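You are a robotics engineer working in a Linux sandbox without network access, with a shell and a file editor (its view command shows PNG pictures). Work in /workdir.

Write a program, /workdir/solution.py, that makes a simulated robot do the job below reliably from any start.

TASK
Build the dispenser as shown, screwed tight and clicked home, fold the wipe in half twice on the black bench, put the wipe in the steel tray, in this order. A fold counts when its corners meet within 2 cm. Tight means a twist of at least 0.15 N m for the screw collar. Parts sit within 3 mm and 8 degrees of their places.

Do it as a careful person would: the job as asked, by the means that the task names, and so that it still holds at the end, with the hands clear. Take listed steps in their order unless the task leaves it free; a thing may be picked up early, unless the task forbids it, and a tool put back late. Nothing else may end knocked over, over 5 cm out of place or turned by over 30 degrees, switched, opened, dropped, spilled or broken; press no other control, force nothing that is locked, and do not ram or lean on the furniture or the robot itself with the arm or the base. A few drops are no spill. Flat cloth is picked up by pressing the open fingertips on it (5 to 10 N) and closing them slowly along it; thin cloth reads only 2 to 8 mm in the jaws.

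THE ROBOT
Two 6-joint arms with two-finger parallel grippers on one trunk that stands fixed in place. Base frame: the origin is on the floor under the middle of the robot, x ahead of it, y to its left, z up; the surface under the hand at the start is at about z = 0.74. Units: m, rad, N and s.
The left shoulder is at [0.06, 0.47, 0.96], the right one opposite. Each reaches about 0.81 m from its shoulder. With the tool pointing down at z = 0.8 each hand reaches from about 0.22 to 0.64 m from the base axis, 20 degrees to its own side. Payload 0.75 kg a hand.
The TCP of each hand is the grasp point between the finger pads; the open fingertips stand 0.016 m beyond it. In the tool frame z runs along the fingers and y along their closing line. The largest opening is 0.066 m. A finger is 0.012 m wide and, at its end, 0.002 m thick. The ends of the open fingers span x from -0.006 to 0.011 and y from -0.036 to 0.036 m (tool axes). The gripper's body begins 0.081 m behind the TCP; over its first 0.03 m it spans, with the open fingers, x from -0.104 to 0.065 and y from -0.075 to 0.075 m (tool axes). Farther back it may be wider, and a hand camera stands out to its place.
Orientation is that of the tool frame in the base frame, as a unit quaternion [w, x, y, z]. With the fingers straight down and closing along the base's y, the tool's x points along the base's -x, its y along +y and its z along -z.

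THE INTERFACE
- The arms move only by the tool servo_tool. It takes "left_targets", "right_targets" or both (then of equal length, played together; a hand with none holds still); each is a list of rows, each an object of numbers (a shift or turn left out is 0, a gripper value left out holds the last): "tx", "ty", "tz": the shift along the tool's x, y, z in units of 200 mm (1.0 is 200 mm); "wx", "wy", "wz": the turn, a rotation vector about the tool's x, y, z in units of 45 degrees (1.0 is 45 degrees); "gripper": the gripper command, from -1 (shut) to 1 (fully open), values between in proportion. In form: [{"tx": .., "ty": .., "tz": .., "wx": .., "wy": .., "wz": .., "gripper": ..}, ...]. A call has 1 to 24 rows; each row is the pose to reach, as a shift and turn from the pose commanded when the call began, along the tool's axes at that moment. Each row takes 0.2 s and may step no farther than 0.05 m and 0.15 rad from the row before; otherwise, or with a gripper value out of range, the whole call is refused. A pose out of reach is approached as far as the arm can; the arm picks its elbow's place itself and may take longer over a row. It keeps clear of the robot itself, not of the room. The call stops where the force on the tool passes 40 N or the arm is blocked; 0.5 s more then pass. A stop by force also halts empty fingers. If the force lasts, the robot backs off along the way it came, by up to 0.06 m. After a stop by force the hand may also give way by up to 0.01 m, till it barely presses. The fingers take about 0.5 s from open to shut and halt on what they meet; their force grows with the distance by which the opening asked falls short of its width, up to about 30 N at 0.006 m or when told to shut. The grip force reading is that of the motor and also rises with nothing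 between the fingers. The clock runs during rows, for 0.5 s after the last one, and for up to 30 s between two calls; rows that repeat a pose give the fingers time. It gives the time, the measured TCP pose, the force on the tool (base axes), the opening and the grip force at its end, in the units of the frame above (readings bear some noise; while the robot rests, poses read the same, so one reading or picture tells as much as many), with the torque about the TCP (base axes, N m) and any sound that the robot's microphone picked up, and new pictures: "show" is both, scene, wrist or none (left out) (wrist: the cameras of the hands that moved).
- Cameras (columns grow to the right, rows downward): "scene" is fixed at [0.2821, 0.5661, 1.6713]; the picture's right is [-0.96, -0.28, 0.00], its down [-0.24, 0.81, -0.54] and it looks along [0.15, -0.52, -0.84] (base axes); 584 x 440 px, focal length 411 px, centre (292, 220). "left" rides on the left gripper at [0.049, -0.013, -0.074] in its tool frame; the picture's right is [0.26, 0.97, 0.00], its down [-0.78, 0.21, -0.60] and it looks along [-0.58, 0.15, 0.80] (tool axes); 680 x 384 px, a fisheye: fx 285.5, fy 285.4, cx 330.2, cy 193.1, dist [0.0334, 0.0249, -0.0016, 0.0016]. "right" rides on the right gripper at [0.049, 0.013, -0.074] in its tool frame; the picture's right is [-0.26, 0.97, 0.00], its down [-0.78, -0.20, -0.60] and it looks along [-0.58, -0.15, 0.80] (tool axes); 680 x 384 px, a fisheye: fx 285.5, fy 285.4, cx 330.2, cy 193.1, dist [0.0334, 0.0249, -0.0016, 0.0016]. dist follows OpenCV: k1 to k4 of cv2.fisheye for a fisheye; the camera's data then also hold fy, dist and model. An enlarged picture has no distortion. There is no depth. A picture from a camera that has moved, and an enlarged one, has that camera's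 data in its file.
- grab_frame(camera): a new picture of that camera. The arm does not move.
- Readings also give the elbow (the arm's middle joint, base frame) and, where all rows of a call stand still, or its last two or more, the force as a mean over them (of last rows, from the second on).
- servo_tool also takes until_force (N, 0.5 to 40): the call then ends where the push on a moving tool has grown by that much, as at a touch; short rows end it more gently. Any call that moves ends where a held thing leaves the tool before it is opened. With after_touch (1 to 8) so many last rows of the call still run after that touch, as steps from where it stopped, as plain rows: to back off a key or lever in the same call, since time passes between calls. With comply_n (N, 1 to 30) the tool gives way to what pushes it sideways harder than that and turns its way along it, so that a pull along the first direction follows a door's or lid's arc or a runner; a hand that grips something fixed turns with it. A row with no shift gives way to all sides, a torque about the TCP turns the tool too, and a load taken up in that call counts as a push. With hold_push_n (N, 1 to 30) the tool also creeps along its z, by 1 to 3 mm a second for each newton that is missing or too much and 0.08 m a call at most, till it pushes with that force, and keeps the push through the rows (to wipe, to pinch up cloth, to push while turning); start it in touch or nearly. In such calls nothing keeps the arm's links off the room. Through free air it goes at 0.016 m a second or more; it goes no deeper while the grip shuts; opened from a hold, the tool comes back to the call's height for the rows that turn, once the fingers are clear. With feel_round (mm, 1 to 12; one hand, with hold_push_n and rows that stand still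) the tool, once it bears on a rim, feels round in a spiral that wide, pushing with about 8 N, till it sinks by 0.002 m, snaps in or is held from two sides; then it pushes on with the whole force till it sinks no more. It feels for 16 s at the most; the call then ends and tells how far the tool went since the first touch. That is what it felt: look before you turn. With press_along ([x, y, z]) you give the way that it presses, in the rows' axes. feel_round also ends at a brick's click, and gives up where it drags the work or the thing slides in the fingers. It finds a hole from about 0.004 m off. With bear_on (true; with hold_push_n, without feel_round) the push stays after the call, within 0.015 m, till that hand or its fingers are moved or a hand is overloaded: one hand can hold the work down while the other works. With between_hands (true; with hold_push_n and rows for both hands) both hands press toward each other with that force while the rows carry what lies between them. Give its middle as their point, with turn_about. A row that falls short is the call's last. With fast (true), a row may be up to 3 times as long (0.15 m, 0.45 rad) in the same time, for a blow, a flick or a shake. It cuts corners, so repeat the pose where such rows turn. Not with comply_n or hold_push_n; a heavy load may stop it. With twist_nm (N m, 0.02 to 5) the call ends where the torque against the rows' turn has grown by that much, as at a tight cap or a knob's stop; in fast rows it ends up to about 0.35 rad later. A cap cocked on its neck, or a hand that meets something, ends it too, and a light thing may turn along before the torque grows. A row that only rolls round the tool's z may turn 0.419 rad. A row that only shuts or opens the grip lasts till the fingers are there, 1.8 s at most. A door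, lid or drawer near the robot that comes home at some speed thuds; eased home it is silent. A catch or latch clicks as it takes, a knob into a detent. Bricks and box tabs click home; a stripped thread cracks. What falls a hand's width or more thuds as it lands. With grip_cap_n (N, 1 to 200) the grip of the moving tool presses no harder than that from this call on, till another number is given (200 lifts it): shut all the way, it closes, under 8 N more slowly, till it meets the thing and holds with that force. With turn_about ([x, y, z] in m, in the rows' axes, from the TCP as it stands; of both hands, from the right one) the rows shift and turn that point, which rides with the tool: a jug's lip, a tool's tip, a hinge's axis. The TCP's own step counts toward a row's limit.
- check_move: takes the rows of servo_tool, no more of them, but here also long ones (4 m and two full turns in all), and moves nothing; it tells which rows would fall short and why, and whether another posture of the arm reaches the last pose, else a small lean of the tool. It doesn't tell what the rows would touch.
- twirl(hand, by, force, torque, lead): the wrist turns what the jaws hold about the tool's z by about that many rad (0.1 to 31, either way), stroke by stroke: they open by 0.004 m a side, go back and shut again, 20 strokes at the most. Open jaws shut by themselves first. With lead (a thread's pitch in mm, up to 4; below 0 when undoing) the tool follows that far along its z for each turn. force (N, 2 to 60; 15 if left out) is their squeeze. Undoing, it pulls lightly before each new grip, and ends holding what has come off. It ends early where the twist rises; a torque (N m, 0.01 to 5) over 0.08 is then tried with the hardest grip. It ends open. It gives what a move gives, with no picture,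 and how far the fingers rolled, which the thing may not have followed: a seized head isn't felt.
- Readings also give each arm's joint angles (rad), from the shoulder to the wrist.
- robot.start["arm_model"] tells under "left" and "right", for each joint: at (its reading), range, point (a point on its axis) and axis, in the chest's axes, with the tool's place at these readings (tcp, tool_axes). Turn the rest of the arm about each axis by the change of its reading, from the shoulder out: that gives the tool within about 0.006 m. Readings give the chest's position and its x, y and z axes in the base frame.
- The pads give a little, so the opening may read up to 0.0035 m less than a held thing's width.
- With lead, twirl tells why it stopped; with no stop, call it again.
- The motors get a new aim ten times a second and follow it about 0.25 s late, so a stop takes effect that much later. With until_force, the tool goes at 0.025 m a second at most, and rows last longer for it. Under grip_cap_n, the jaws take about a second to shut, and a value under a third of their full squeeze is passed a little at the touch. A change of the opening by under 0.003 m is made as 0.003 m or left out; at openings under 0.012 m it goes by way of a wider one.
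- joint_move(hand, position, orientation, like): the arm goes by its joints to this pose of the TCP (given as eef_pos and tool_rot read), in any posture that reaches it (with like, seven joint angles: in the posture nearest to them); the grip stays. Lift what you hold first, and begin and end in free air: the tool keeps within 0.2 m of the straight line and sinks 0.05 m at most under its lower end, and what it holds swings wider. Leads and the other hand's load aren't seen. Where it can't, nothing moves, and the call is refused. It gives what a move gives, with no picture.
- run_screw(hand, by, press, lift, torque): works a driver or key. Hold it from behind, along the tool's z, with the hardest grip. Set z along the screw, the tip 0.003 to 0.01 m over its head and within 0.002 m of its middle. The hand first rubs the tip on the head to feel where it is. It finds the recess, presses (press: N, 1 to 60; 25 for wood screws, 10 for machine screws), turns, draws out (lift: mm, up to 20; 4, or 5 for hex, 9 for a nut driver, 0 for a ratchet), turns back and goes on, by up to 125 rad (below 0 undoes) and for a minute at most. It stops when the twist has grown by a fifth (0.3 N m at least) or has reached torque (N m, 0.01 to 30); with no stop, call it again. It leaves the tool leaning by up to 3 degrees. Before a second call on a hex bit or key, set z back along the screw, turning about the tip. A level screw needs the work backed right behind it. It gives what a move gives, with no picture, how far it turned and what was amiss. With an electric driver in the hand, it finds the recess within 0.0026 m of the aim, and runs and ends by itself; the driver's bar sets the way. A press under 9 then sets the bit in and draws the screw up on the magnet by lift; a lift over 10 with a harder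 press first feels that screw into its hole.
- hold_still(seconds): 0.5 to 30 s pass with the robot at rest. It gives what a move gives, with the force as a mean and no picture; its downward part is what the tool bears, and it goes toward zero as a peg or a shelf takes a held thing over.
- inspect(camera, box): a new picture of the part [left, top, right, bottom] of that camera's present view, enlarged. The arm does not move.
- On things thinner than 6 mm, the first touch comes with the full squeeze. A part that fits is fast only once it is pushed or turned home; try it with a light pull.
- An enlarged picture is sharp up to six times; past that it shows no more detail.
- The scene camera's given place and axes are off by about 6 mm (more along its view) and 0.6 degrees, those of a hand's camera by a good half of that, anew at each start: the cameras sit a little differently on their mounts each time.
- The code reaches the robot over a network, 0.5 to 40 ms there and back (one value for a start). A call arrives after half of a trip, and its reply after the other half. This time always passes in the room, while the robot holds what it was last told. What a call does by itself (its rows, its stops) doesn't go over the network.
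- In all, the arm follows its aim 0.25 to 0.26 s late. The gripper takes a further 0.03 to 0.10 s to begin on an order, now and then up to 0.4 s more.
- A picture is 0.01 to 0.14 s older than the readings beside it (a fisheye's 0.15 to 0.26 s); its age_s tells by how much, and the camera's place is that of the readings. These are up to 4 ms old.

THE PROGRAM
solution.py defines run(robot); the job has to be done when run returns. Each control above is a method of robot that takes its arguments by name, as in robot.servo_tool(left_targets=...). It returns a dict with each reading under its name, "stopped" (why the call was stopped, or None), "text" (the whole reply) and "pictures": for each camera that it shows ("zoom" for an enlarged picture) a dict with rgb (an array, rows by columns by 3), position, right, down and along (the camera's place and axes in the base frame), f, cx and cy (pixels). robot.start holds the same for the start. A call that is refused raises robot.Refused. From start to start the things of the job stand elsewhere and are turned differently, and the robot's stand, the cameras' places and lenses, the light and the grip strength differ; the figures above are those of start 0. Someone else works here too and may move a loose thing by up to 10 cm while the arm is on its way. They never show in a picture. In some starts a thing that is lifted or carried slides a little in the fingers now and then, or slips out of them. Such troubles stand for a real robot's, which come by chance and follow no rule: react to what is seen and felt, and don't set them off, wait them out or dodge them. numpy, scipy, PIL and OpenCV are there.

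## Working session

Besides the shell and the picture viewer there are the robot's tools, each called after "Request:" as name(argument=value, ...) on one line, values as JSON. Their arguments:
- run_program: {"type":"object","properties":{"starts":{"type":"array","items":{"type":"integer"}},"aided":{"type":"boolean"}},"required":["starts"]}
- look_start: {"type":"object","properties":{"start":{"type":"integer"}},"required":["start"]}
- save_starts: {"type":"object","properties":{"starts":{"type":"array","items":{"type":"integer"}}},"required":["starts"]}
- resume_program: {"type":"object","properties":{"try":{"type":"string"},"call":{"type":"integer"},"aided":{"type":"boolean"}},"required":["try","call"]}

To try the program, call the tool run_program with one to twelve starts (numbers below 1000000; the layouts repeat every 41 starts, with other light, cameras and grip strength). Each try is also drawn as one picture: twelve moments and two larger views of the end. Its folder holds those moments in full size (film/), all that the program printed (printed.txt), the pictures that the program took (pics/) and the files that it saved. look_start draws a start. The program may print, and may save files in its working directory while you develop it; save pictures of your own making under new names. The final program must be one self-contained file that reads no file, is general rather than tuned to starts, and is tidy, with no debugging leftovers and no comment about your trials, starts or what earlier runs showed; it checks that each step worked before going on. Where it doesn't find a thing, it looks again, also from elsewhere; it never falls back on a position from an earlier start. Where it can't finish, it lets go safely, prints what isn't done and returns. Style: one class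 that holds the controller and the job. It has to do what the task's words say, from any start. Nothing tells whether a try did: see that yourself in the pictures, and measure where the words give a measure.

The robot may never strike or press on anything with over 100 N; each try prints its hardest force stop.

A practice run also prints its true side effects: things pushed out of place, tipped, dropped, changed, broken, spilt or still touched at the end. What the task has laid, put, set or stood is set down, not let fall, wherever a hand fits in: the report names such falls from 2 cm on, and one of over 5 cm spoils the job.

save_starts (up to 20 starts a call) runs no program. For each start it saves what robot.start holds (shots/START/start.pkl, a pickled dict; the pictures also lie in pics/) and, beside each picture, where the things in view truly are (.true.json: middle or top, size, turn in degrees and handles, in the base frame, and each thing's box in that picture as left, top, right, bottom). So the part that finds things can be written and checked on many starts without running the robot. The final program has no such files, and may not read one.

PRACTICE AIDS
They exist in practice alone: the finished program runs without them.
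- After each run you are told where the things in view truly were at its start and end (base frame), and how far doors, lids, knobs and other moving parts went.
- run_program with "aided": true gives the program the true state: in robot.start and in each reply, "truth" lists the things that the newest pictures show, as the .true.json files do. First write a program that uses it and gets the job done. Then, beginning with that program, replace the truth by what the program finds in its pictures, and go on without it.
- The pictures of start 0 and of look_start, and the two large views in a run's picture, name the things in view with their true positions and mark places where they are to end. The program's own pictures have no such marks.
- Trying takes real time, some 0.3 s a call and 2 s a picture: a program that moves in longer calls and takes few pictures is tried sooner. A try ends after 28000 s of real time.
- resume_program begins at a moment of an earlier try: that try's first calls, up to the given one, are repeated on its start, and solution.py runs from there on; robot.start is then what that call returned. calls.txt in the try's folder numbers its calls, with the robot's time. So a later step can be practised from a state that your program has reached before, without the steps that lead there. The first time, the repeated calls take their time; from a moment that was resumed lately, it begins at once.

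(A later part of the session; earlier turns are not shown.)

```bash
cd /workdir && cat src/10_class.py src/20_arm.py; cat dev/cloth_util.py dev/spy2.py dev/full1.py dev/cloth19.py
```

```text
# What may be wrong with an arm's readings, as standard deviations: joint zeros, place of the shoulder,
# place and turn of the camera on the hand.
ARM_ERRORS = np.array([0.012, 0.008, 0.008, 0.05, 0.04, 0.055] + [0.007] * 3 + [0.004] * 3 + [0.006] * 3)
STIFFNESS = np.array([43, 265, 227, 10, 37, 10.4])     # of the joints, N m per rad


class Unfinished(Exception):
    """A step of the job can't be done."""


class Mishap(Exception):
    """Something has gone wrong that another attempt may put right."""


class DispenserJob:
    """The controller and the job."""

    def __init__(self, robot):
        self.robot = robot
        self.left, self.right = self.arms = [self.describe_arm(name) for name in ('left', 'right')]
        self.places = {}        # where each thing that isn't in a hand stands
        self.sightings = []     # what the cameras have seen of these places
        self.missing = {}       # where things that have gone astray were last
        self.built = []         # the parts that are in their places
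        self.ground = None      # outline of the part of the bench where they stood
        self.room = None        # map of the free room over the bench
        self.sites = []         # where the halved wipe may lie
        self.outlines = []      # corners of the wipe: as it is supposed to lie and, during a step, as it lay before
        self.sounds = ''        # what the microphone has picked up during the present step

    @staticmethod
    def given_pose(picture):
        axes = np.array([picture['right'], picture['down'], picture['along']]).T
        return pose(picture['position'], Rotation.from_matrix(axes).as_matrix())

    # ------------------------------------------------------------------ kinematics

    def describe_arm(self, name):
        """Geometry, friction estimate and calibration of one arm."""
        start = self.robot.start
        model = start['arm_model'][name]
        used = [0, 1, 3, 4, 5, 6]
        at = np.array(model['at'])[used]
        axes = np.array(model['axis'])[used]
        _, shoulder, elbow, _, wrist, _ = np.array(model['point'])[used]
        upper, fore, hand = elbow - shoulder, wrist - elbow, np.array(model['tcp']) - wrist
        arm = Record(
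            name=name, shoulder=shoulder + start['chest position'], lengths=norm([upper, fore, hand]),
            crook=np.arctan2(upper[:2] @ unit((wrist - shoulder)[:2]), upper[2]) - at[1],
            signs=np.sign([axes[0, 2], 1, 1, axes[3] @ fore, 1, axes[5] @ hand]),
            limits=np.array(model['range'])[used],
            sag=np.array([0, -0.009, -0.004, 0, 0, 0]),                     # middle of each joint's dead band
            play=np.array([0.0065, 0.012, 0.009, 0.003, 0.0025, 0.0055]),   # half of its width
            unsure=False,                                                   # the robot has changed its own aim
            errors=np.zeros(len(ARM_ERRORS)), held=None, rested=True,
            balance=self.white_balance(start['pictures'][name]['rgb']))
        self.note_readings(arm, start)
        arm.command = arm.q + arm.sag
        arm.mount = inverse(self.forward(arm, arm.q)) @ self.given_pose(start['pictures'][name])
        arm.lens = self.make_view(arm, start['pictures'][name])
        return arm

    @staticmethod
    def forward(arm, q):
        """Tool pose at these joint angles."""
        upper, fore, hand = arm.lengths
        a, b = q[1] + arm.crook, q[1] + q[2]
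        waist = turn(Z * q[0])
        R = waist @ turn(Y * b) @ turn(Z * q[3]) @ turn(Y * q[4]) @ turn(Z * q[5])
        wrist = waist @ [upper * np.sin(a) + fore * np.sin(b), 0, upper * np.cos(a) + fore * np.cos(b)]
        return pose(arm.shoulder + wrist + hand * R[:, 2], R)

    @staticmethod
    def backward(arm, T):
        """Joint angles (elbow up, wrist bent down) for tool poses; the arm is stretched if they are too far."""
        upper, fore, hand = arm.lengths
        wrist = T[..., :3, 3] - hand * T[..., :3, 2] - arm.shoulder
        reach = np.minimum(norm(wrist), upper + fore - 1e-6)
        waist, zenith = azimuth(wrist), np.arctan2(norm(wrist[..., :2]), wrist[..., 2])
        a = zenith - np.arccos((upper ** 2 + reach ** 2 - fore ** 2) / (2 * upper * reach))
        b = zenith + np.arccos((fore ** 2 + reach ** 2 - upper ** 2) / (2 * fore * reach))
        c, s = np.cos(waist), np.sin(waist)
        axes = [[c * np.cos(b), s * np.cos(b), -np.sin(b)], [-s, c, 0 * b], [c * np.sin(b), s * np.sin(b), np.cos(b)]]
        W = np.einsum('ij...,...jk->ik...', axes, T[..., :3, :3])
        return np.array([waist, a - arm.crook, b - a + arm.crook, np.arctan2(W[1, 2], W[0, 2]),
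                         np.arccos(np.clip(W[2, 2], -1, 1)), np.arctan2(W[2, 1], -W[2, 0])]).T

    def tool(self, arm, q=None, errors=None):
        """Where the tool truly is at these (or the present) joint readings."""
        q = arm.q if q is None else q
        errors = arm.errors if errors is None else errors
        return shifted(self.forward(arm, q + errors[:6]), errors[6:9])

    def joints(self, arm, T):
        """The joint readings at which the tool truly has this pose."""
        return self.backward(arm, shifted(T, -arm.errors[6:9])) - arm.errors[:6]

    def strain(self, arm, T):
        """How awkward poses are for the arm: 0 is easy, 1 or more is not to be used."""
        q = self.joints(arm, T)
        bend = q[..., 2] - arm.crook
        room = np.minimum(q - arm.limits[:, 0], arm.limits[:, 1] - q)[..., [0, 1, 3, 4, 5]].min(-1)
        return np.max([(0.85 - bend) / 0.4, (bend - 2.2) / 0.35, (0.7 - q[..., 4]) / 0.52, (0.4 - room) / 0.33], 0, initial=0)

    # ------------------------------------------------------------------ motion

    def note_readings(self, arm, reply):
        w, x, y, z = reply[arm.name + '_tool_rot']
        arm.q = self.backward(arm, pose(reply[arm.name + '_eef_pos'], Rotation.from_quat([x, y, z, w]).as_matrix()))
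        arm.posture = list(reply[arm.name + '_joint angles'])
        arm.width = reply[arm.name + '_grip_width']
        arm.force = np.array(reply.get(arm.name + '_mean force', reply[arm.name + '_contact_force']))
        arm.torque = np.array(reply[arm.name + '_ft_torque'])

    def call(self, control, **arguments):
        """Use one of the robot's controls and note what it reads afterwards."""
        reply = getattr(self.robot, control)(**arguments)
        self.sounds += str(reply.get('heard') or '')
        for arm in self.arms:
            self.note_readings(arm, reply)
        return reply

    def drive(self, moves, free=True, relax=False, steady=False, **options):
        """Play joint paths of equal length, given as (arm, joint rows, openings or None).

        Each joint is aimed past its target by its dead band; with steady, the way of the whole path counts for
        that. In free air what is left over teaches the band. With relax the aim ends in the middle of the band,
        where the joint doesn't creep.
        """
        plans, pushes = [], []
        for arm, path, openings in moves:
            way = np.vstack([arm.q, path])
            index, span = np.arange(1, len(way)), len(way) if steady else 2
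            ahead = way[np.minimum(index + span, len(path))] - way[np.maximum(index - span - 1, 0)]
            push = np.clip(ahead / 0.0015, -1, 1) ** 3
            aims = way[1:] + arm.sag + arm.play * push
            plans.append((arm, np.vstack([aims, aims[-1], way[-1] + arm.sag]) if relax else aims, openings))
            pushes.append(push[-1])
        reply = self.play(plans, **options)
        for (arm, path, _), push in zip(moves, pushes):
            if free and not arm.unsure:
                miss = np.clip(path[-1] - arm.q, -0.015, 0.015) * (np.abs(push) > 0.9)
                arm.sag += miss * [0.4, 0.4, 0.4, 0.3, 0.2, 0.3]
                arm.play = np.clip(arm.play + 0.08 * miss * push, 0.001, 0.02)
        return reply

    def play(self, plans, **options):
        """Send the motors these aims, given as (arm, joint rows, openings or None); steps that are too long are split."""
        arms, aims, done = [arm for arm, _, _ in plans], np.stack([aims for _, aims, _ in plans], axis=1), 0
        while done < len(aims):
            origins, rows = [inverse(self.forward(arm, arm.command)) for arm in arms], np.zeros((len(arms), 6))
            targets = {arm.name + '_targets': [] for arm in arms}
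            for _ in range(24):
                commands, before = np.array([arm.command for arm in arms]), rows
                for share in 0.5 ** np.arange(12):
                    between = commands + share * (aims[done] - commands)
                    rows = np.array([offset(pose(), origin @ self.forward(arm, q)) for arm, origin, q in zip(arms, origins, between)])
                    if np.all(norm((rows - before).reshape(-1, 2, 3)) < (0.0495, 0.148)):
                        break
                for (arm, _, openings), arm.command, row in zip(plans, between, rows / np.repeat([0.2, np.pi / 4], 3)):
                    grip = {} if openings is None else {'gripper': self.grip_value(np.take(openings, done, mode='clip'))}
                    targets[arm.name + '_targets'].append(dict(zip(ROW_KEYS, row.tolist()), **grip))
                done += share == 1
                if done == len(aims):
                    break
            reply = self.call('servo_tool', **targets, **options)
            for arm in arms:
                arm.rested = False
                if reply['stopped'] or 'out of reach' in reply['text']:
                    arm.command, arm.unsure = arm.q + arm.sag, True
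            if reply['stopped']:
                break
        for arm in arms:
            self.check_grip(arm, reply)
        return reply

    @staticmethod
    def grip_value(opening):
        return float(np.clip(2 * opening / OPENING - 1, -1, 1))

    def anchor(self, arm):
        """In free air, give the motors an aim that is known again."""
        if arm.unsure:
            aim = arm.q + arm.sag
            T = self.forward(arm, aim)
            x, y, z, w = Rotation.from_matrix(T[:3, :3]).as_quat().tolist()
            self.call('joint_move', hand=arm.name, position=T[:3, 3].tolist(), orientation=[w, x, y, z], like=arm.posture)
            self.note('anchor', aim - arm.sag - arm.q)  # dev
            arm.command, arm.unsure, arm.rested = aim, False, False

    def line(self, arm, goal, start=None, speed=0.034, rows=None):
        """Joint rows along the straight line to a pose, easing off at the end; speed is the longest step."""
        start = self.tool(arm) if start is None else start
        first, last = self.joints(arm, start), self.joints(arm, goal)

        def between(s):
            return pose(start[:3, 3] + s * (goal - start)[:3, 3], self.tool(arm, first + s * (last - first))[:3, :3])

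        shares = np.linspace(0, 1, 13)
        poses = [between(s) for s in shares]
        effort = np.cumsum([0] + [max(norm((b - a)[:3, 3]) / speed, angle_between(a, b) / 0.105, 1e-6)
                                  for a, b in zip(poses, poses[1:])])
        steps = self.eased(rows or effort[-1]) * effort[-1]
        return np.array([self.joints(arm, between(s)) for s in np.interp(steps, effort, shares)])

    @staticmethod
    def eased(length):
        """Fractions of a way that is so many full steps long, with short first and last steps."""
        steps = np.r_[0.6, np.ones(max(0, int(np.ceil(length - 1.4)))), 0.6, 0.2]
        return np.cumsum(steps) / steps.sum()

    def move(self, arm, goal, opening=None, speed=0.034, **options):
        return self.drive([(arm, self.line(arm, goal, speed=speed), opening)], **options)

    def nudge(self, arm, point, shift):
        """Shift a point of the tool a little by three joints alone; friction keeps the others just where they are."""
        here, joints = self.tool(arm), np.eye(6)[[1, 3, 4]]
        effect = np.array([offset(here, self.tool(arm, arm.q + 1e-3 * joint), point)[:3] for joint in joints]) * 1e3
        change = np.linalg.solve(effect @ effect.T + 4e-4 * np.eye(3), effect @ shift) @ joints
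        shares = np.linspace(0, 1, int(norm(shift) / 0.003) + 2)[1:]
        return self.drive([(arm, arm.q + np.outer(shares, change), None)], free=False, relax=True, steady=True)

    @staticmethod
    def slant(arm, point):
        """The way that a point goes, for each unit of depth, when the shoulder alone lowers it."""
        lever = point - arm.shoulder
        return heading(azimuth(lever)) * lever[2] / norm(lever[:2]) - Z

    def settle(self, arm, goal, point, tolerance):
        """Bring a point of the tool, which is near its place, right there."""
        slant = self.slant(arm, apply(goal, point))
        for _ in range(7):
            miss = offset(self.tool(arm), goal, point)[:3]
            aside = miss + slant * miss[2]
            self.note('settle', aside[:2], miss[2] * 1000)  # dev
            if norm(aside) < tolerance and abs(miss[2]) < 0.0018:
                break
            if norm(aside) < 0.0035:
                self.nudge(arm, point, miss if abs(miss[2]) > 0.0012 else aside)
            else:
                self.move(arm, goal, speed=0.015, relax=True)

    def jaws(self, arm, opening, **options):
        """Open or shut the jaws where the hand stands."""
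        rows = [{'gripper': self.grip_value(opening)}] * 2
        return self.call('servo_tool', **{arm.name + '_targets': rows}, **options)

    def loading(self, arm, point, force=0.0, twist=0.0):
        """How far to aim each joint ahead for a point of the tool to bear straight down and to twist clockwise."""
        here = self.tool(arm)
        effect = np.array([offset(here, self.tool(arm, arm.q - nudge), point) for nudge in 1e-4 * np.eye(6)]) * 1e4
        return (force * effect[:, 2] + twist * effect[:, 5]) / STIFFNESS

    def press(self, arm, point, force, twist=0.0):
        """Load what the tool touches or holds."""
        shares = np.r_[np.linspace(0, 1, int(force / 3) + 2)[1:], 1]
        path = arm.q + np.outer(shares, self.loading(arm, point, force, twist))
        return self.drive([(arm, path, None)], free=False, steady=True)

    def ease(self, arm):
        """Let the arm stand without pushing."""
        return self.drive([(arm, [arm.q], None)], free=False)
class Cloth(Dev):
    def shot(self,tag,c=None,size=0.2):
        c=self.wc if c is None else c
        w=self.snap(tag,np.array(c),size).get('wipe')
        if w:self.wc=np.array(w['centre']);self.own=np.array(w['own_corners']);self.note('WIPE',tag,(self.own*1000-[0,0,740]).round().astype(int).tolist(),w['top_z'],w['lies_open'],{k:v for k,v in w.items() if k not in('name','centre','corners','top_z','own_corners','lies_open','box')},'#%d'%(self.n-1))
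        return self.own
    def hand(self,arm,tag):
        self.calls+=1;u=self.project(self.imagine(arm,self.tool(arm)),apply(self.tool(arm),TIP))
        r=self.robot.inspect(camera=arm.name,box=[float(x) for x in(u[0]-150,max(0,u[1]-125),u[0]+150,min(384,u[1]+100))])
        cv2.imwrite('t%02d_%s.jpg'%(self.n,tag),r['pictures']['zoom']['rgb'][...,::-1]);self.n+=1
        for w in r.get('truth',[]):
            if w['name']=='wipe':self.wc=np.array(w['centre']);self.own=np.array(w['own_corners']);self.note('WIPE',tag,(self.own*1000-[0,0,740]).round().astype(int).tolist(),w['top_z'],w['lies_open'],'#%d'%(self.n-1))
    def mm(self,p):return ((np.array(p)-self.gauge)*1000-[0,0,740]).round().astype(int).tolist()
    def begin(self):
        w=[t for t in self.robot.start['truth'] if t['name']=='wipe'][0];self.wc=np.array(w['centre']);own=self.own=np.array(w['own_corners'])
        c=CACHE.get(tuple(np.round(self.scene0['position'],3).tolist()))
        if c:
            self.layout=c['start']
            for arm,v in zip(self.arms,c['arms']):arm.errors,arm.sag,arm.play=map(np.array,v);arm.unsure=True
            for k,T in c['places'].items():self.set_place(k,np.array(T),FORMS[k.split()[0]])
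            self.park(self.right);self.park(self.left)
        else:self.layout=-1;self.survey();self.save('survey')
        self.wipe=np.array([self.places[f'corner {i}'].pose[:3,3] for i in range(4)]);self.wipe[:,2]=BENCH
        self.gauge=(self.wipe.mean(0)-own.mean(0))*[1,1,0];self.note('GAUGE',self.gauge)
    def probe(self,name,tag,arms=()):
        if name!='wipe':return Dev.probe(self,name,tag)
        self.note('TIPS',tag,self.mm([apply(self.tool(a),TIP) for a in self.arms]),'WIDTH',*[round(a.width*1000,1) and '%.1f'%(a.width*1000) for a in self.arms])
        if tag in('set','shut'):return
        for a in arms:self.hand(a,tag)
        if not arms:self.shot(tag,self.wc,0.17)
    def show_cloth(self,tag,views,centre,reach,cell,points,corner=None):
        counts=np.full(2,4*int(reach/cell/2));origin=centre[:2]-(counts-1)*cell/2
        m=np.zeros(counts,np.uint8);m[tuple(np.round((points[:,:2]-origin)/cell).astype(int).T)]=1
        ims=[]
        for v in views:
            im,w=self.chart(v,origin,cell,counts,BENCH+0.003);im=(im*np.where(w>0,1,0.4)[...,None]).clip(0,255).astype(np.uint8)[...,::-1].copy()
            cv2.drawContours(im,cv2.findContours(m,cv2.RETR_LIST,cv2.CHAIN_APPROX_NONE)[0],-1,(0,0,255),1);ims.append(im[::-1,::-1])
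        cv2.imwrite('t%02d_%s.jpg'%(self.n,tag),np.hstack(ims))
        pickle.dump(dict(views=[{**vars(v),'arm':v.arm.name,'smooth':None,'rgb':cv2.imencode('.jpg',(v.rgb/v.arm.balance).round().clip(0,255).astype(np.uint8),[1,96])[1]} for v in views],centre=centre,reach=reach,cell=cell,corner=corner,own=self.own+self.gauge,phase=self.phase,tools=[self.tool(a) for a in self.arms],widths=[a.width for a in self.arms],balance=[v.arm.balance for v in views]),open('t%02d.pkl'%self.n,'wb'));self.n+=1
def run(robot):
    j=Cloth(robot)
    try:main(j,robot)
    except Exception:j.note(traceback.format_exc());print(traceback.format_exc()[-200:])
class Spy:
    def __init__(s,robot,job):s.r=robot;s.j=job;s.start=robot.start;s.Refused=robot.Refused
    def __getattr__(s,name):
        def f(**a):
            r=getattr(s.r,name)(**a)
            for w in r.get('truth',None) or []:
                if w['name']=='wipe' and r.get('pictures'):s.j.own=np.array(w['own_corners']);s.j.wc=np.array(w['centre'])
            return r
        return f
def fmt(P):return ' '.join('('+' '.join(str(int(round(v))) for v in p*1000)+')' for p in P)
def seen(j,arm,corner,miss,bare,blunt):
    d=j.own+j.gauge-corner[:3,3];low=d[(d[:,2]<0.02)&(norm(d)<0.09)];R=corner[:3,:3]
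    j.note('SEEN',j.phase,arm.name[0],fmt([(miss@R)[:2]]),'truth',fmt(low@R),'bare',bare,'blunt %.1f'%(blunt*1000),'#%d'%(j.n-1))
def layers(j,tag,C,ids):
    P=apply(np.linalg.inv(C),(j.own+j.gauge)[ids]);j.note('STACK',j.phase,tag,fmt(np.vstack([P[0],P[1:]-P[0]])),'max',round(1000*norm(P[:,None]-P).max()))
def ends(j,tag):
    c=j.own+j.gauge
    for ids,o in((j.order[:2],j.order[3]),(j.order[:1:-1],j.order[0])):
        y=unit((c[o]-c[ids[0]])*[1,1,0]);x=np.cross(y,Z);x*=np.sign(x@(j.wc+j.gauge-c[o]))
        layers(j,tag,pose([*c[ids[0],:2],BENCH],np.c_[x,y,Z]),ids)
def planned(j,p):
    w=getattr(p,'work',None);j.phase=3 if w is None else {'fold_once':1,'fold_again':2,'slide':9}[w.__name__]
    j.note('PLAN',j.phase,'%.1f'%p.cost,*['%s%.1f'%(r.arm.name[0],r.cost) for r in p.routes],j.mm(p.result) if w else '')
    if j.phase==1:
        a,b=[int(np.argmin(norm(j.own-r.source[:3,3]))) for r in p.routes];j.order=[(2*a-b)%4,a,b,(2*b-a)%4]
    if j.phase==2 and norm(j.own[j.order[2]]-p.routes[0].source[:3,3])>0.1:j.order=j.order[::-1]
def probe(j,name,tag):
    if name!='wipe':return Dev.probe(j,name,tag)
    if tag not in('down','laid','smooth','slid','found'):return
    j.shot(tag,j.wc,0.17 if j.phase in(0,1,9) else 0.13)
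    if tag=='down':
        for r in j.routes:
            I=np.linalg.inv(r.target);tip=apply(j.tool(r.arm),TIP)
            j.note('AT',j.phase,tag,r.arm.name[0],'tip',fmt([apply(I,tip)]),'corners',fmt([apply(I,p) for p in j.own+j.gauge if norm(p-tip)<0.07]),'w','%.1f'%(r.arm.width*1000))
    elif j.phase in(1,9):ends(j,tag)
    elif j.phase==2:layers(j,tag,j.routes[0].target,j.order)
    elif j.phase==3:
        T=j.routes[0].target;layers(j,tag,pose(apply(T,(0.15,0.15,0.004)),T[:3,:3]*[-1,-1,1]),j.order)
Cloth.seen=seen;Cloth.planned=planned;Cloth.probe=probe;Cloth.phase=0
def built(j,keep):
    for n in STEPS:
        p=j.places.pop(n);j.set_place('stem' if n=='pump' else n,j.seats(n)[0])
        if keep:j.places['loose '+n]=p
def survey(j):
    w=[t for t in j.robot.start['truth'] if t['name']=='wipe'][0];j.wc=np.array(w['centre']);own=j.own=np.array(w['own_corners'])
    DispenserJob.survey(j);j.note('errors',j.left.errors,j.right.errors);j.save('survey')
    j.wipe=np.array([j.places[f'corner {i}'].pose[:3,3] for i in range(4)]);j.wipe[:,2]=BENCH
    j.gauge=(j.wipe.mean(0)-own.mean(0))*[1,1,0];j.note('GAUGE',j.gauge)
Cloth.survey=survey
def trace(j,tag,view,form,fit,guess,others=()):
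    if fit.support<0.6:return Dev.trace(j,tag,view,form,fit,guess,others)
    j.note(tag,'sup %.2f n %d'%(fit.support,fit.count),offset(guess,fit.pose,form.middle),'at',apply(fit.pose,form.middle))
Cloth.trace=trace
probe2=Cloth.probe
def probe3(j,name,tag):
    if tag not in('turn','pressed','tight'):probe2(j,name,tag)
Cloth.probe=probe3
def main(j,robot):
    j.robot=Spy(robot,j);j.work();j.shot('end',j.wc,0.13);j.probe('cover','end')
def main(j,robot):
    j.robot=Spy(robot,j);j.begin();built(j,j.layout not in(11,13,14,47,12))
    j.survey=j.build_dispenser=lambda:None
    j.work();j.shot('end',j.wc,0.13)
```

```bash
cd /workdir && cat src/06_parts.py; cat tmp/fin.py; python tmp/fin.py 036 037 038 2>&1 | tail -50
```

```text
def square(z, half):
    return ring(z, 0, (half, half), count=4)


def labels(half_width, distance, heights):
    """Outlines of the bands of a label on each of four walls."""
    return [np.array([[distance, -half_width, low], [distance, half_width, low], [distance, half_width, high],
                      [distance, -half_width, high]]) / 1000 @ turn(Z * wall * np.pi / 2).T
            for wall in range(4) for low, high in zip(heights, heights[1:])]


FORMS = {
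    'bottle': shape([np.vstack([lathe((0, 1.9), (2, 3.85), (67.3, 3.85), (69.3, 2.35), half=(22.2, 22.2)),
                                ring(72, 15.1)]), lathe((72, 15.1), (85, 15.2), (85.9, 14.7))],
                    [ring(85.9, 9)] + labels(20.1, 26.15, (27.6, 53.3, 59.8)), middle=43, hue=(34, 14), sides=4,
                    marks=[(square(62, 27), 1)], blur=4),
    'pump': shape([lathe((-72.4, 2.8), (-30.2, 2.8)), lathe((-30.2, 2.8), (-24.1, 7.6), (0, 7.6)),
                   lathe((0, 14.5), (2.1, 14.5)), lathe((2.1, 6.2), (33.2, 6.2), (33.7, 5.7)),
                   lathe((33.7, 3.2), (40, 3.2), (40.5, 2.7))], middle=-16, sides=1,
                  rest=pose(Z * 0.0143, turn(Y * np.radians(80.9))),
                  marks=[(ring(7, 0, (21, 2.8), (-50, 0), 4), 1), (ring(13, 0, (13, 7.6), (-14, 0), 4), 1),
                         (ring(13, 0, (2, 14), (1, 0), 4), 1), (ring(18, 0, (16, 4), (20, 0), 4), 1)]),
    'stem': shape([lathe((33.7, 3.2), (39.3, 3.2), (40.5, 2))], [ring(40.5, 2), ring(39.3, 3.2), ring(33.7, 5.45)],
                  middle=36),
    'collar': shape([lathe((0, 20.9), (10.8, 20.9), (13.1, 20.6), (13.8, 20.3))], [ring(13.7, 20.4), ring(13.8, 7.35)],
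                    middle=7, hue=(0, 16), marks=[(ring(10, 21), 1)], blur=3),
    'sleeve': shape([lathe((0, 10.5), (0.6, 11.15), (24.5, 11.15), (25.1, 10.55))],
                    [ring(25.1, 10.55), ring(25.1, 7.4), ring(24.5, 6.8)], [ring(0.6, 6.8)], mouth=(0.0245, 0.0065),
                    middle=12.5, hue=(152, 25), marks=[(ring(16, 12), 1)], blur=3),
    'dish': shape([lathe((0, 7), (8.5, 22.8), (20, 23.55))],
                  [ring(20, 23.55), ring(20, 22.2)], [ring(13.5, 17)], mouth=(0.02, 0.0217), middle=14,
                  marks=[(ring(20, 23.5), 1)]),
    'cover': shape([lathe((0, 27.2), (12.2, 27.2), (13.95, 26.45), (14.7, 24.7))], middle=7.5, hue=(214, 20),
                   marks=[(ring(10, 27.5), 1)], blur=3),
    'nest': shape([block((-32, 32), (-46.2, 46.2), (0, 1.6)), block((-32.1, 32.1), (-32.1, 32.1), (1.6, 21.5))],
                  [square(21.5, 32.1), square(21.5, 28)], middle=15, sides=2,
                  marks=[(square(21.5, 32), 1), (ring(1.6, 0, (32, 46), count=4), 1)]),
    'stand': shape([lathe((0, 28), (4.8, 28)), lathe((4.8, 14), (78.9, 14))],
                   [ring(4.8, 28), ring(78.9, 14), ring(78.9, 9.1)], middle=40,
                   marks=[(ring(4.8, 28), 1), (ring(78.9, 14), 1), (ring(78.9, 9.1), -1)]),
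    'tray': shape([lathe((0, 6), (22, 10), half=(100, 100))], [ring(22, 10, (100, 100))], middle=11, sides=4,
                  marks=[(ring(22, 10, (100, 100)), 1)], blur=4),
    'leaflet': shape([np.vstack([block((-96, 96), (-210, 210), (0,)), block((-2, 2), (-210, 210), (265,))])],
                     middle=100, sides=2, marks=[(ring(0, 0, (96, 210), count=4), 1)], blur=5),
    'wipe': shape([block((-152, 152), (-152, 152), (0, 1))], hue=(195, 30), sides=4, marks=[(square(1, 152), 1)],
                  blur=12),
    'corner': shape([], [np.array([[0, 0, 1], [22, 0, 1], [0, 0, 1], [0, 22, 1]]) / 1000], middle=1, sides=1,
                    marks=[(np.array([[0, 0, 1], [30, 0, 1], [0, 30, 1]]) / 1000, 1.6)], blur=1.5),
}

# The hand in its tool frame; the finger is the one on the side of +y, with the jaws shut.
FINGER = [np.vstack([block((-1, 9), (0, 2), (16,)), block((-27, 20), (6, 25), (-50,))]),
          block((-28, 28), (6, 27), (-78, -47))]
PALM = [block((-22, 22), (-78, 78), (-108, -75)), block((15, 66), (-26, 26), (-97, -68)),
        block((-117, -20), (-27, 27), (-142, -94)), block((-42, 42), (-42, 42), (-250, -85))]
PAD = np.array([0.0035, 0, 0.012])       # middle of the gripping ends of the fingers
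HUB = np.array([0, 0, 0.012])            # the point between them that stays put when the wrist rolls
TIP = np.array([0.004, 0, FINGERTIP])    # middle of the fingertips
FINGER_FACES, PALM_FACES = [faces(body) for body in FINGER], [faces(body) for body in PALM]
FINGER_SKIN, PALM_SKIN = [np.vstack([surface_points(body, 0.014) for body in bodies]) for bodies in (FINGER, PALM)]
ROBOT_STAND = surface_points(block((120, 185), (-620, 620), (740, 835)), 0.02)

# Where a part may be gripped: height on its axis and width there. It is fitted with the first of these grips.
GRIPS = {'bottle': [(0.078, 0.029)], 'pump': [(0.019, 0.012), (-0.014, 0.0145), (-0.040, 0.005)],
         'collar': [(0.007, 0.040)], 'sleeve': [(0.014, 0.021)], 'dish': [(0.014, 0.046)], 'cover': [(0.007, 0.053)]}

# The dispenser from the bottom up. A part is aimed at onto, to within play, and ends seat above that one's origin. So
# far above the seat it clears the work (clear) and may catch on an edge (rim). A push fit is pressed at its floor.
STEPS = {
    'bottle': Record(onto='nest', play=0.003, seat=0.004, clear=0.0175, rim=0.0175, floor=None),
    'pump': Record(onto='bottle', play=0.006, seat=0.086, clear=0.0725, rim=0.0725, floor=None),
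    'collar': Record(onto='stem', play=0.0018, seat=-0.003, clear=0.0435, rim=0.025, floor=None),
    'sleeve': Record(onto='stem', play=0.0016, seat=0.005, clear=0.0355, rim=0.0287, floor=None),
    'dish': Record(onto='stem', play=0.0015, seat=0.0337, clear=0.0068, rim=0.0068, floor=0.0135),
    'cover': Record(onto='dish', play=0.002, seat=0.0137, clear=0.0063, rim=0.0063, floor=0.0147),
}
AWKWARD = 5.0                   # a part whose grasp costs more than this is first moved to a better spot
LEAD = 0.003 / (2 * np.pi)      # how far the collar sinks for each radian
COLLAR_HOME = -0.009            # its height over the pump's origin when it is right down
NEST_SETBACK = 0.207            # how far behind the bench's front edge the nest is bolted down
SIDE = 0.303                    # of the open wipe
HALVED = np.array([[0, 1, 0], [0, -1, 0], [1, -1, 0], [1, 1, 0]]) * [0.145, SIDE / 2, 0]
LEANS = np.array([(x, y, 0) for x in np.arange(-8, 9) * 0.15 for y in np.arange(-8, 9) * 0.15 if np.hypot(x, y) < 1.25])
TILTS = Rotation.from_rotvec(np.cross(LEANS, Z)).as_matrix()
TWISTS = np.arange(-3, 4) * 0.25
CELL = 0.005                    # of the map of the room over the bench
MAP_ORIGIN, MAP_SIZE = np.array([0.05, -0.65, BENCH]), np.array([180, 260, 70])
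# Points on the hand, the room that each needs, and how far it moves along y as the jaws open.
HAND_PROBES = np.array([(*point, 0.018, 0) for body in PALM for point in surface_points(body, 0.026)]
                       + [(*point * [1, side, 1], 0.004, side / 2) for body in FINGER for point in surface_points(body, 0.02)
                          for side in (1, -1)])

# How a hand handles a corner of the wipe. Each leg of its way has stops, a speed and the number of hands that then look
# at their targets. A stop is given from the target: the fingertips' place (along the wipe's side, across toward the other
# hand, up), how far the corner should have swivelled and turned over since it was pinched, and how much that matters.
FIRST_FOLD = Record(gap=0.13, opening=0.052, bite=0.012, give=0.011, firm=(0.001, 0.001), lean=0, skew=0.2, slack=0.018, exit=(0, 0, 0.045), legs={
    'hang': ([(-0.038, 0.016, 0.325, 0.8, 0, 1)], 0.02, 0),
    'land': ([(0.152, 0.016, 0.125, 0.8, 0, 1)], 0.044, 0),
    'return': ([(0.12, 0.016, 0.1, 0.6, 0, 1), (0.078, 0.016, 0.066, 0.4, 0, 1)], 0.02, 2),
    'approach': ([(0.044, 0.016, 0.043, 0.1, 0, 1), (0.022, 0.016, 0.027, 0, 0, 2)], 0.012, 2),
    'lay': ([(0.015, 0.016, 0.012, 0, 0, 2)], 0.012, 0)})
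SECOND_FOLD = Record(gap=0.053, opening=OPENING, bite=0.015, give=0.008, firm=(0.00165, 0.001), lean=0.5, skew=0, slack=0.024, exit=(-0.02, -0.02, 0.04), legs={
    'haul': ([(0.251, 0.021, 0.115, 0, 1, 2)], 0.02, 0),
    'return': ([(0.226, 0.021, 0.095, 0, 1, 2), (0.18, 0.021, 0.09, 0, 1.4, 2)], 0.02, 1),
    'lay': ([(0.105, 0.022, 0.064, 0, 2.2, 2), (0.072, 0.025, 0.04, 0, 3, 2), (0.046, 0.026, 0.015, 0, 3, 2)], 0.012, 0)})
TRAY_LAYING = Record(gap=np.inf, opening=OPENING, bite=0.012, give=0.01, firm=(0.001,), lean=0, skew=0.2, slack=0.024, exit=(0, 0, 0.05), legs={
    'lift': ([(0.19, 0.19, 0.045, 0, 0, 1)], 0.014, 0),
    'lay': ([(0.11, 0.11, 0.045, 0, 0, 1), (0.05, 0.05, 0.03, 0, 0, 1), (0.015, 0.015, 0.014, 0, 0, 2)], 0.014, 0)})
HAULS = 0.135, 0.085            # how far the halved wipe may be drawn back as its end is turned over
SLIDING = 15.0                  # what it costs to slide the halved wipe elsewhere
REACH = 0.76                    # no corner farther from a shoulder, over the bench, can be handled
import sys;sys.path.insert(0,'tools')
from pool2 import *
for run in sys.argv[1:]:
  for R in load(run):
    def f(S):
        P=np.vstack([[0,0,0],S[1:]]);D=P[:,None]-P
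        return ' '.join('(%3d %3d %2d)'%tuple(p) for p in S[1:])+' max %2d/%2d'%(np.linalg.norm(D,axis=2).max(),np.linalg.norm(D[...,:2],axis=2).max())
    a=R[2]['st'].get('found') or R[2]['st'].get('smooth');b=R[3]['st'].get('laid')
    print('%-7s'%R['id'],f(a[-1]) if a else '-','| tray',f(b[-1]) if b else '-', b[-1][0] if b else '')
036/0   ( -1  -3  0) (-10 -14  6) (-15 -13  6) max 20/19 | tray (  0   3  0) ( -6  -8  9) (-10  -9  9) max 18/15 [16. -8.  1.]
036/1   (  5   5  1) (  8  18 10) ( 38  29 10) max 48/47 | tray (-14  16  0) (-29  39  0) (-115  76 17) max 138/137 [140. -35.   1.]
036/2   (  5 -23 16) (-25 -13  9) (-21  -6  7) max 32/31 | tray (  5 -22 16) (-23 -10  9) (-18  -4  7) max 31/30 [9. 7. 1.]
036/3   (  0  -9 13) (-20  -2 17) (-11   4 12) max 26/21 | tray (  1  -5 13) (-17   5 16) ( -8   9 11) max 23/20 [-6. 27.  3.]
036/8   ( 31 -25  0) (324  -8  0) (299 -33  0) max 324/324 | tray - 
036/11  (  3  15  1) (-13  27  4) ( -8  23  6) max 30/29 | tray (  6  16  1) ( -3  35  9) ( 13  14  8) max 36/35 [-13.  11.   1.]
036/12  (-14  15  0) (271   7  0) (297  54  0) max 313/313 | tray - 
036/13  (  0  -6  1) (-17 -14  3) (-16 -16  8) max 24/22 | tray ( -1  -2  2) (-14 -11  5) (-14  -9  6) max 18/17 [22. -2.  1.]
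036/14  (-25  53  9) (101 121  1) (  4  21 14) max 157/157 | tray (-38  39 -15) ( 87 122 -21) ( -2  15 -9) max 151/150 [ 23. -26.  23.]
036/16  ( -3  -5  0) (-26 -18 12) (-26 -10 14) max 33/31 | tray ( -6   1  0) (-29  -4 16) (-31   2 14) max 34/31 [34. 10.  1.]
036/19  ( -1 -15  0) (-23  -4  7) (-28   4  7) max 33/33 | tray (  0  -8  6) (-23   2  9) (-26   8  8) max 30/30 [16. 10.  1.]
036/47  ( 14   6  1) (-21  35  5) (109 143 21) max 181/179 | tray ( 21   0  2) ( -7  31  0) ( 28  54  3) max 60/60 [-13.  13.   1.]
037/41  (  1  -3  0) (  2   9 14) ( 10  -7  9) max 18/17 | tray ( -1  -2  1) (  9  12 13) ( 14  -7  7) max 20/19 [-22.  23.   2.]
037/42  - | tray - 
037/44  (  6  -7  5) ( 18 -33 11) ( 30 -41  1) max 50/50 | tray - 
037/46  (  1  -6  2) ( 12 -19  4) ( 14 -17  5) max 22/22 | tray (  1  -1  1) ( 15  -4  5) ( 21  -3  6) max 22/21 [ 15. -16.   1.]
037/49  ( -2 -10  0) ( -8  -2 10) ( -8  -9  9) max 15/12 | tray ( -4  -5  1) ( -5   5 16) (  5  -4  7) max 18/13 [36. 25.  1.]
037/50  ( -1 -14  2) ( -6  -7 11) ( -2  -7 10) max 14/14 | tray ( -2  -7  6) ( -1   4 10) ( 10   3 10) max 16/15 [16.  7.  2.]
037/52  ( 10 -10  2) (-16   3 14) (  1  11 14) max 31/29 | tray (  5  -4  1) (-10  16 12) ( 15  15 13) max 27/25 [-12.  11.   1.]
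037/53  ( 41  -6  2) (-14 -31 13) (103  97 18) max 173/173 | tray ( 49 -10  3) ( -9 -30 15) (  5  -9 12) max 62/61 [ 4. 22.  1.]
037/55  ( -6  -4  0) (-19 -11 14) (-23  -5 11) max 26/23 | tray ( -6   0  1) (-21 -10 11) (-22 -10 13) max 27/24 [23. 24.  0.]
037/57  (  2 -23  8) (-11 -16 14) (  8   1 18) max 26/25 | tray ( 11 -19 12) ( -1 -10 17) ( 12   6 14) max 25/25 [5. 3. 2.]
037/58  (  9 -17  5) (  4 -14  4) (  7 -10 12) max 19/19 | tray (  7 -14  9) (  5  -6  6) ( 18  -9  8) max 21/20 [-8. 35.  3.]
037/60  (  1  -7  0) (-15 -11  6) (-12  -6 13) max 19/18 | tray (  1  -4  0) ( -9  -9 14) (  0  -3 17) max 18/12 [12.  9.  1.]
038/2   (  2  -7  4) ( 16   0 14) ( 22  -6  4) max 23/22 | tray (  5  -6  4) ( 26   6 15) ( 35  -8  3) max 36/35 [-30.  24.   3.]
038/4   (  2  -2  7) (  4   0 14) (  8   2 19) max 20/ 8 | tray ( -2   5  6) (  4   8 13) (  9   9 16) max 20/12 [ 9. -7.  2.]
038/5   (  0  -7  0) ( -1  -3  9) (  4 -10  6) max 12/10 | tray ( -2  -3  1) (  3  14 12) ( 16   1  5) max 20/18 [8. 0. 1.]
038/7   (  1   0  2) (  9  -5  5) ( 10 -12  7) max 17/15 | tray (  0   4  2) ( 13   7  5) ( 15   1  8) max 17/15 [ 14. -19.   2.]
038/8   ( -2  36  2) ( 30   2 16) ( 30  11 20) max 48/46 | tray (  2  40  3) ( 36  10 19) ( 37  19 23) max 48/45 [-18.  -5.   1.]
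038/9   (-23 -15  6) (-16 -28 10) (-14 -33  8) max 36/35 | tray (  0  12  3) (  9  -1 10) ( 15  -5  6) max 22/22 [-18.  30.   2.]
038/10  ( -1  -5  2) (  6 -15  2) (  9 -11  5) max 16/16 | tray ( -2   0  4) (  6  -4  7) ( 16  -3 10) max 19/18 [-5.  1.  1.]
038/12  (  8   6  1) (  6  15 27) ( 26  14 16) max 33/29 | tray ( 12   9  1) ( 12  22 29) ( 33  20 20) max 43/38 [-8.  3.  1.]
038/14  (-19  21  9) ( 13  15  2) ( -1  13  3) max 33/32 | tray (-19  25 11) ( 16  24  3) (  4  22  5) max 35/35 [ 13. -16.   1.]
038/15  (  0  -9  2) ( 11   0 12) ( 13   2 13) max 20/17 | tray ( -2  -3  1) ( 13  17 12) ( 16  16 12) max 28/26 [  5. -15.   1.]
038/18  (  4  -2 11) (  6  -8 13) (  5 -17 11) max 20/17 | tray (  1   4 11) (  7   0 14) ( 12 -12  8) max 19/19 [1. 9. 1.]
038/47  (  8   8  1) (-16  15  2) ( 12  -2  5) max 32/32 | tray ( 14   7  1) ( -9  19  4) ( 13   2  8) max 28/27 [-2. 17.  1.]
```

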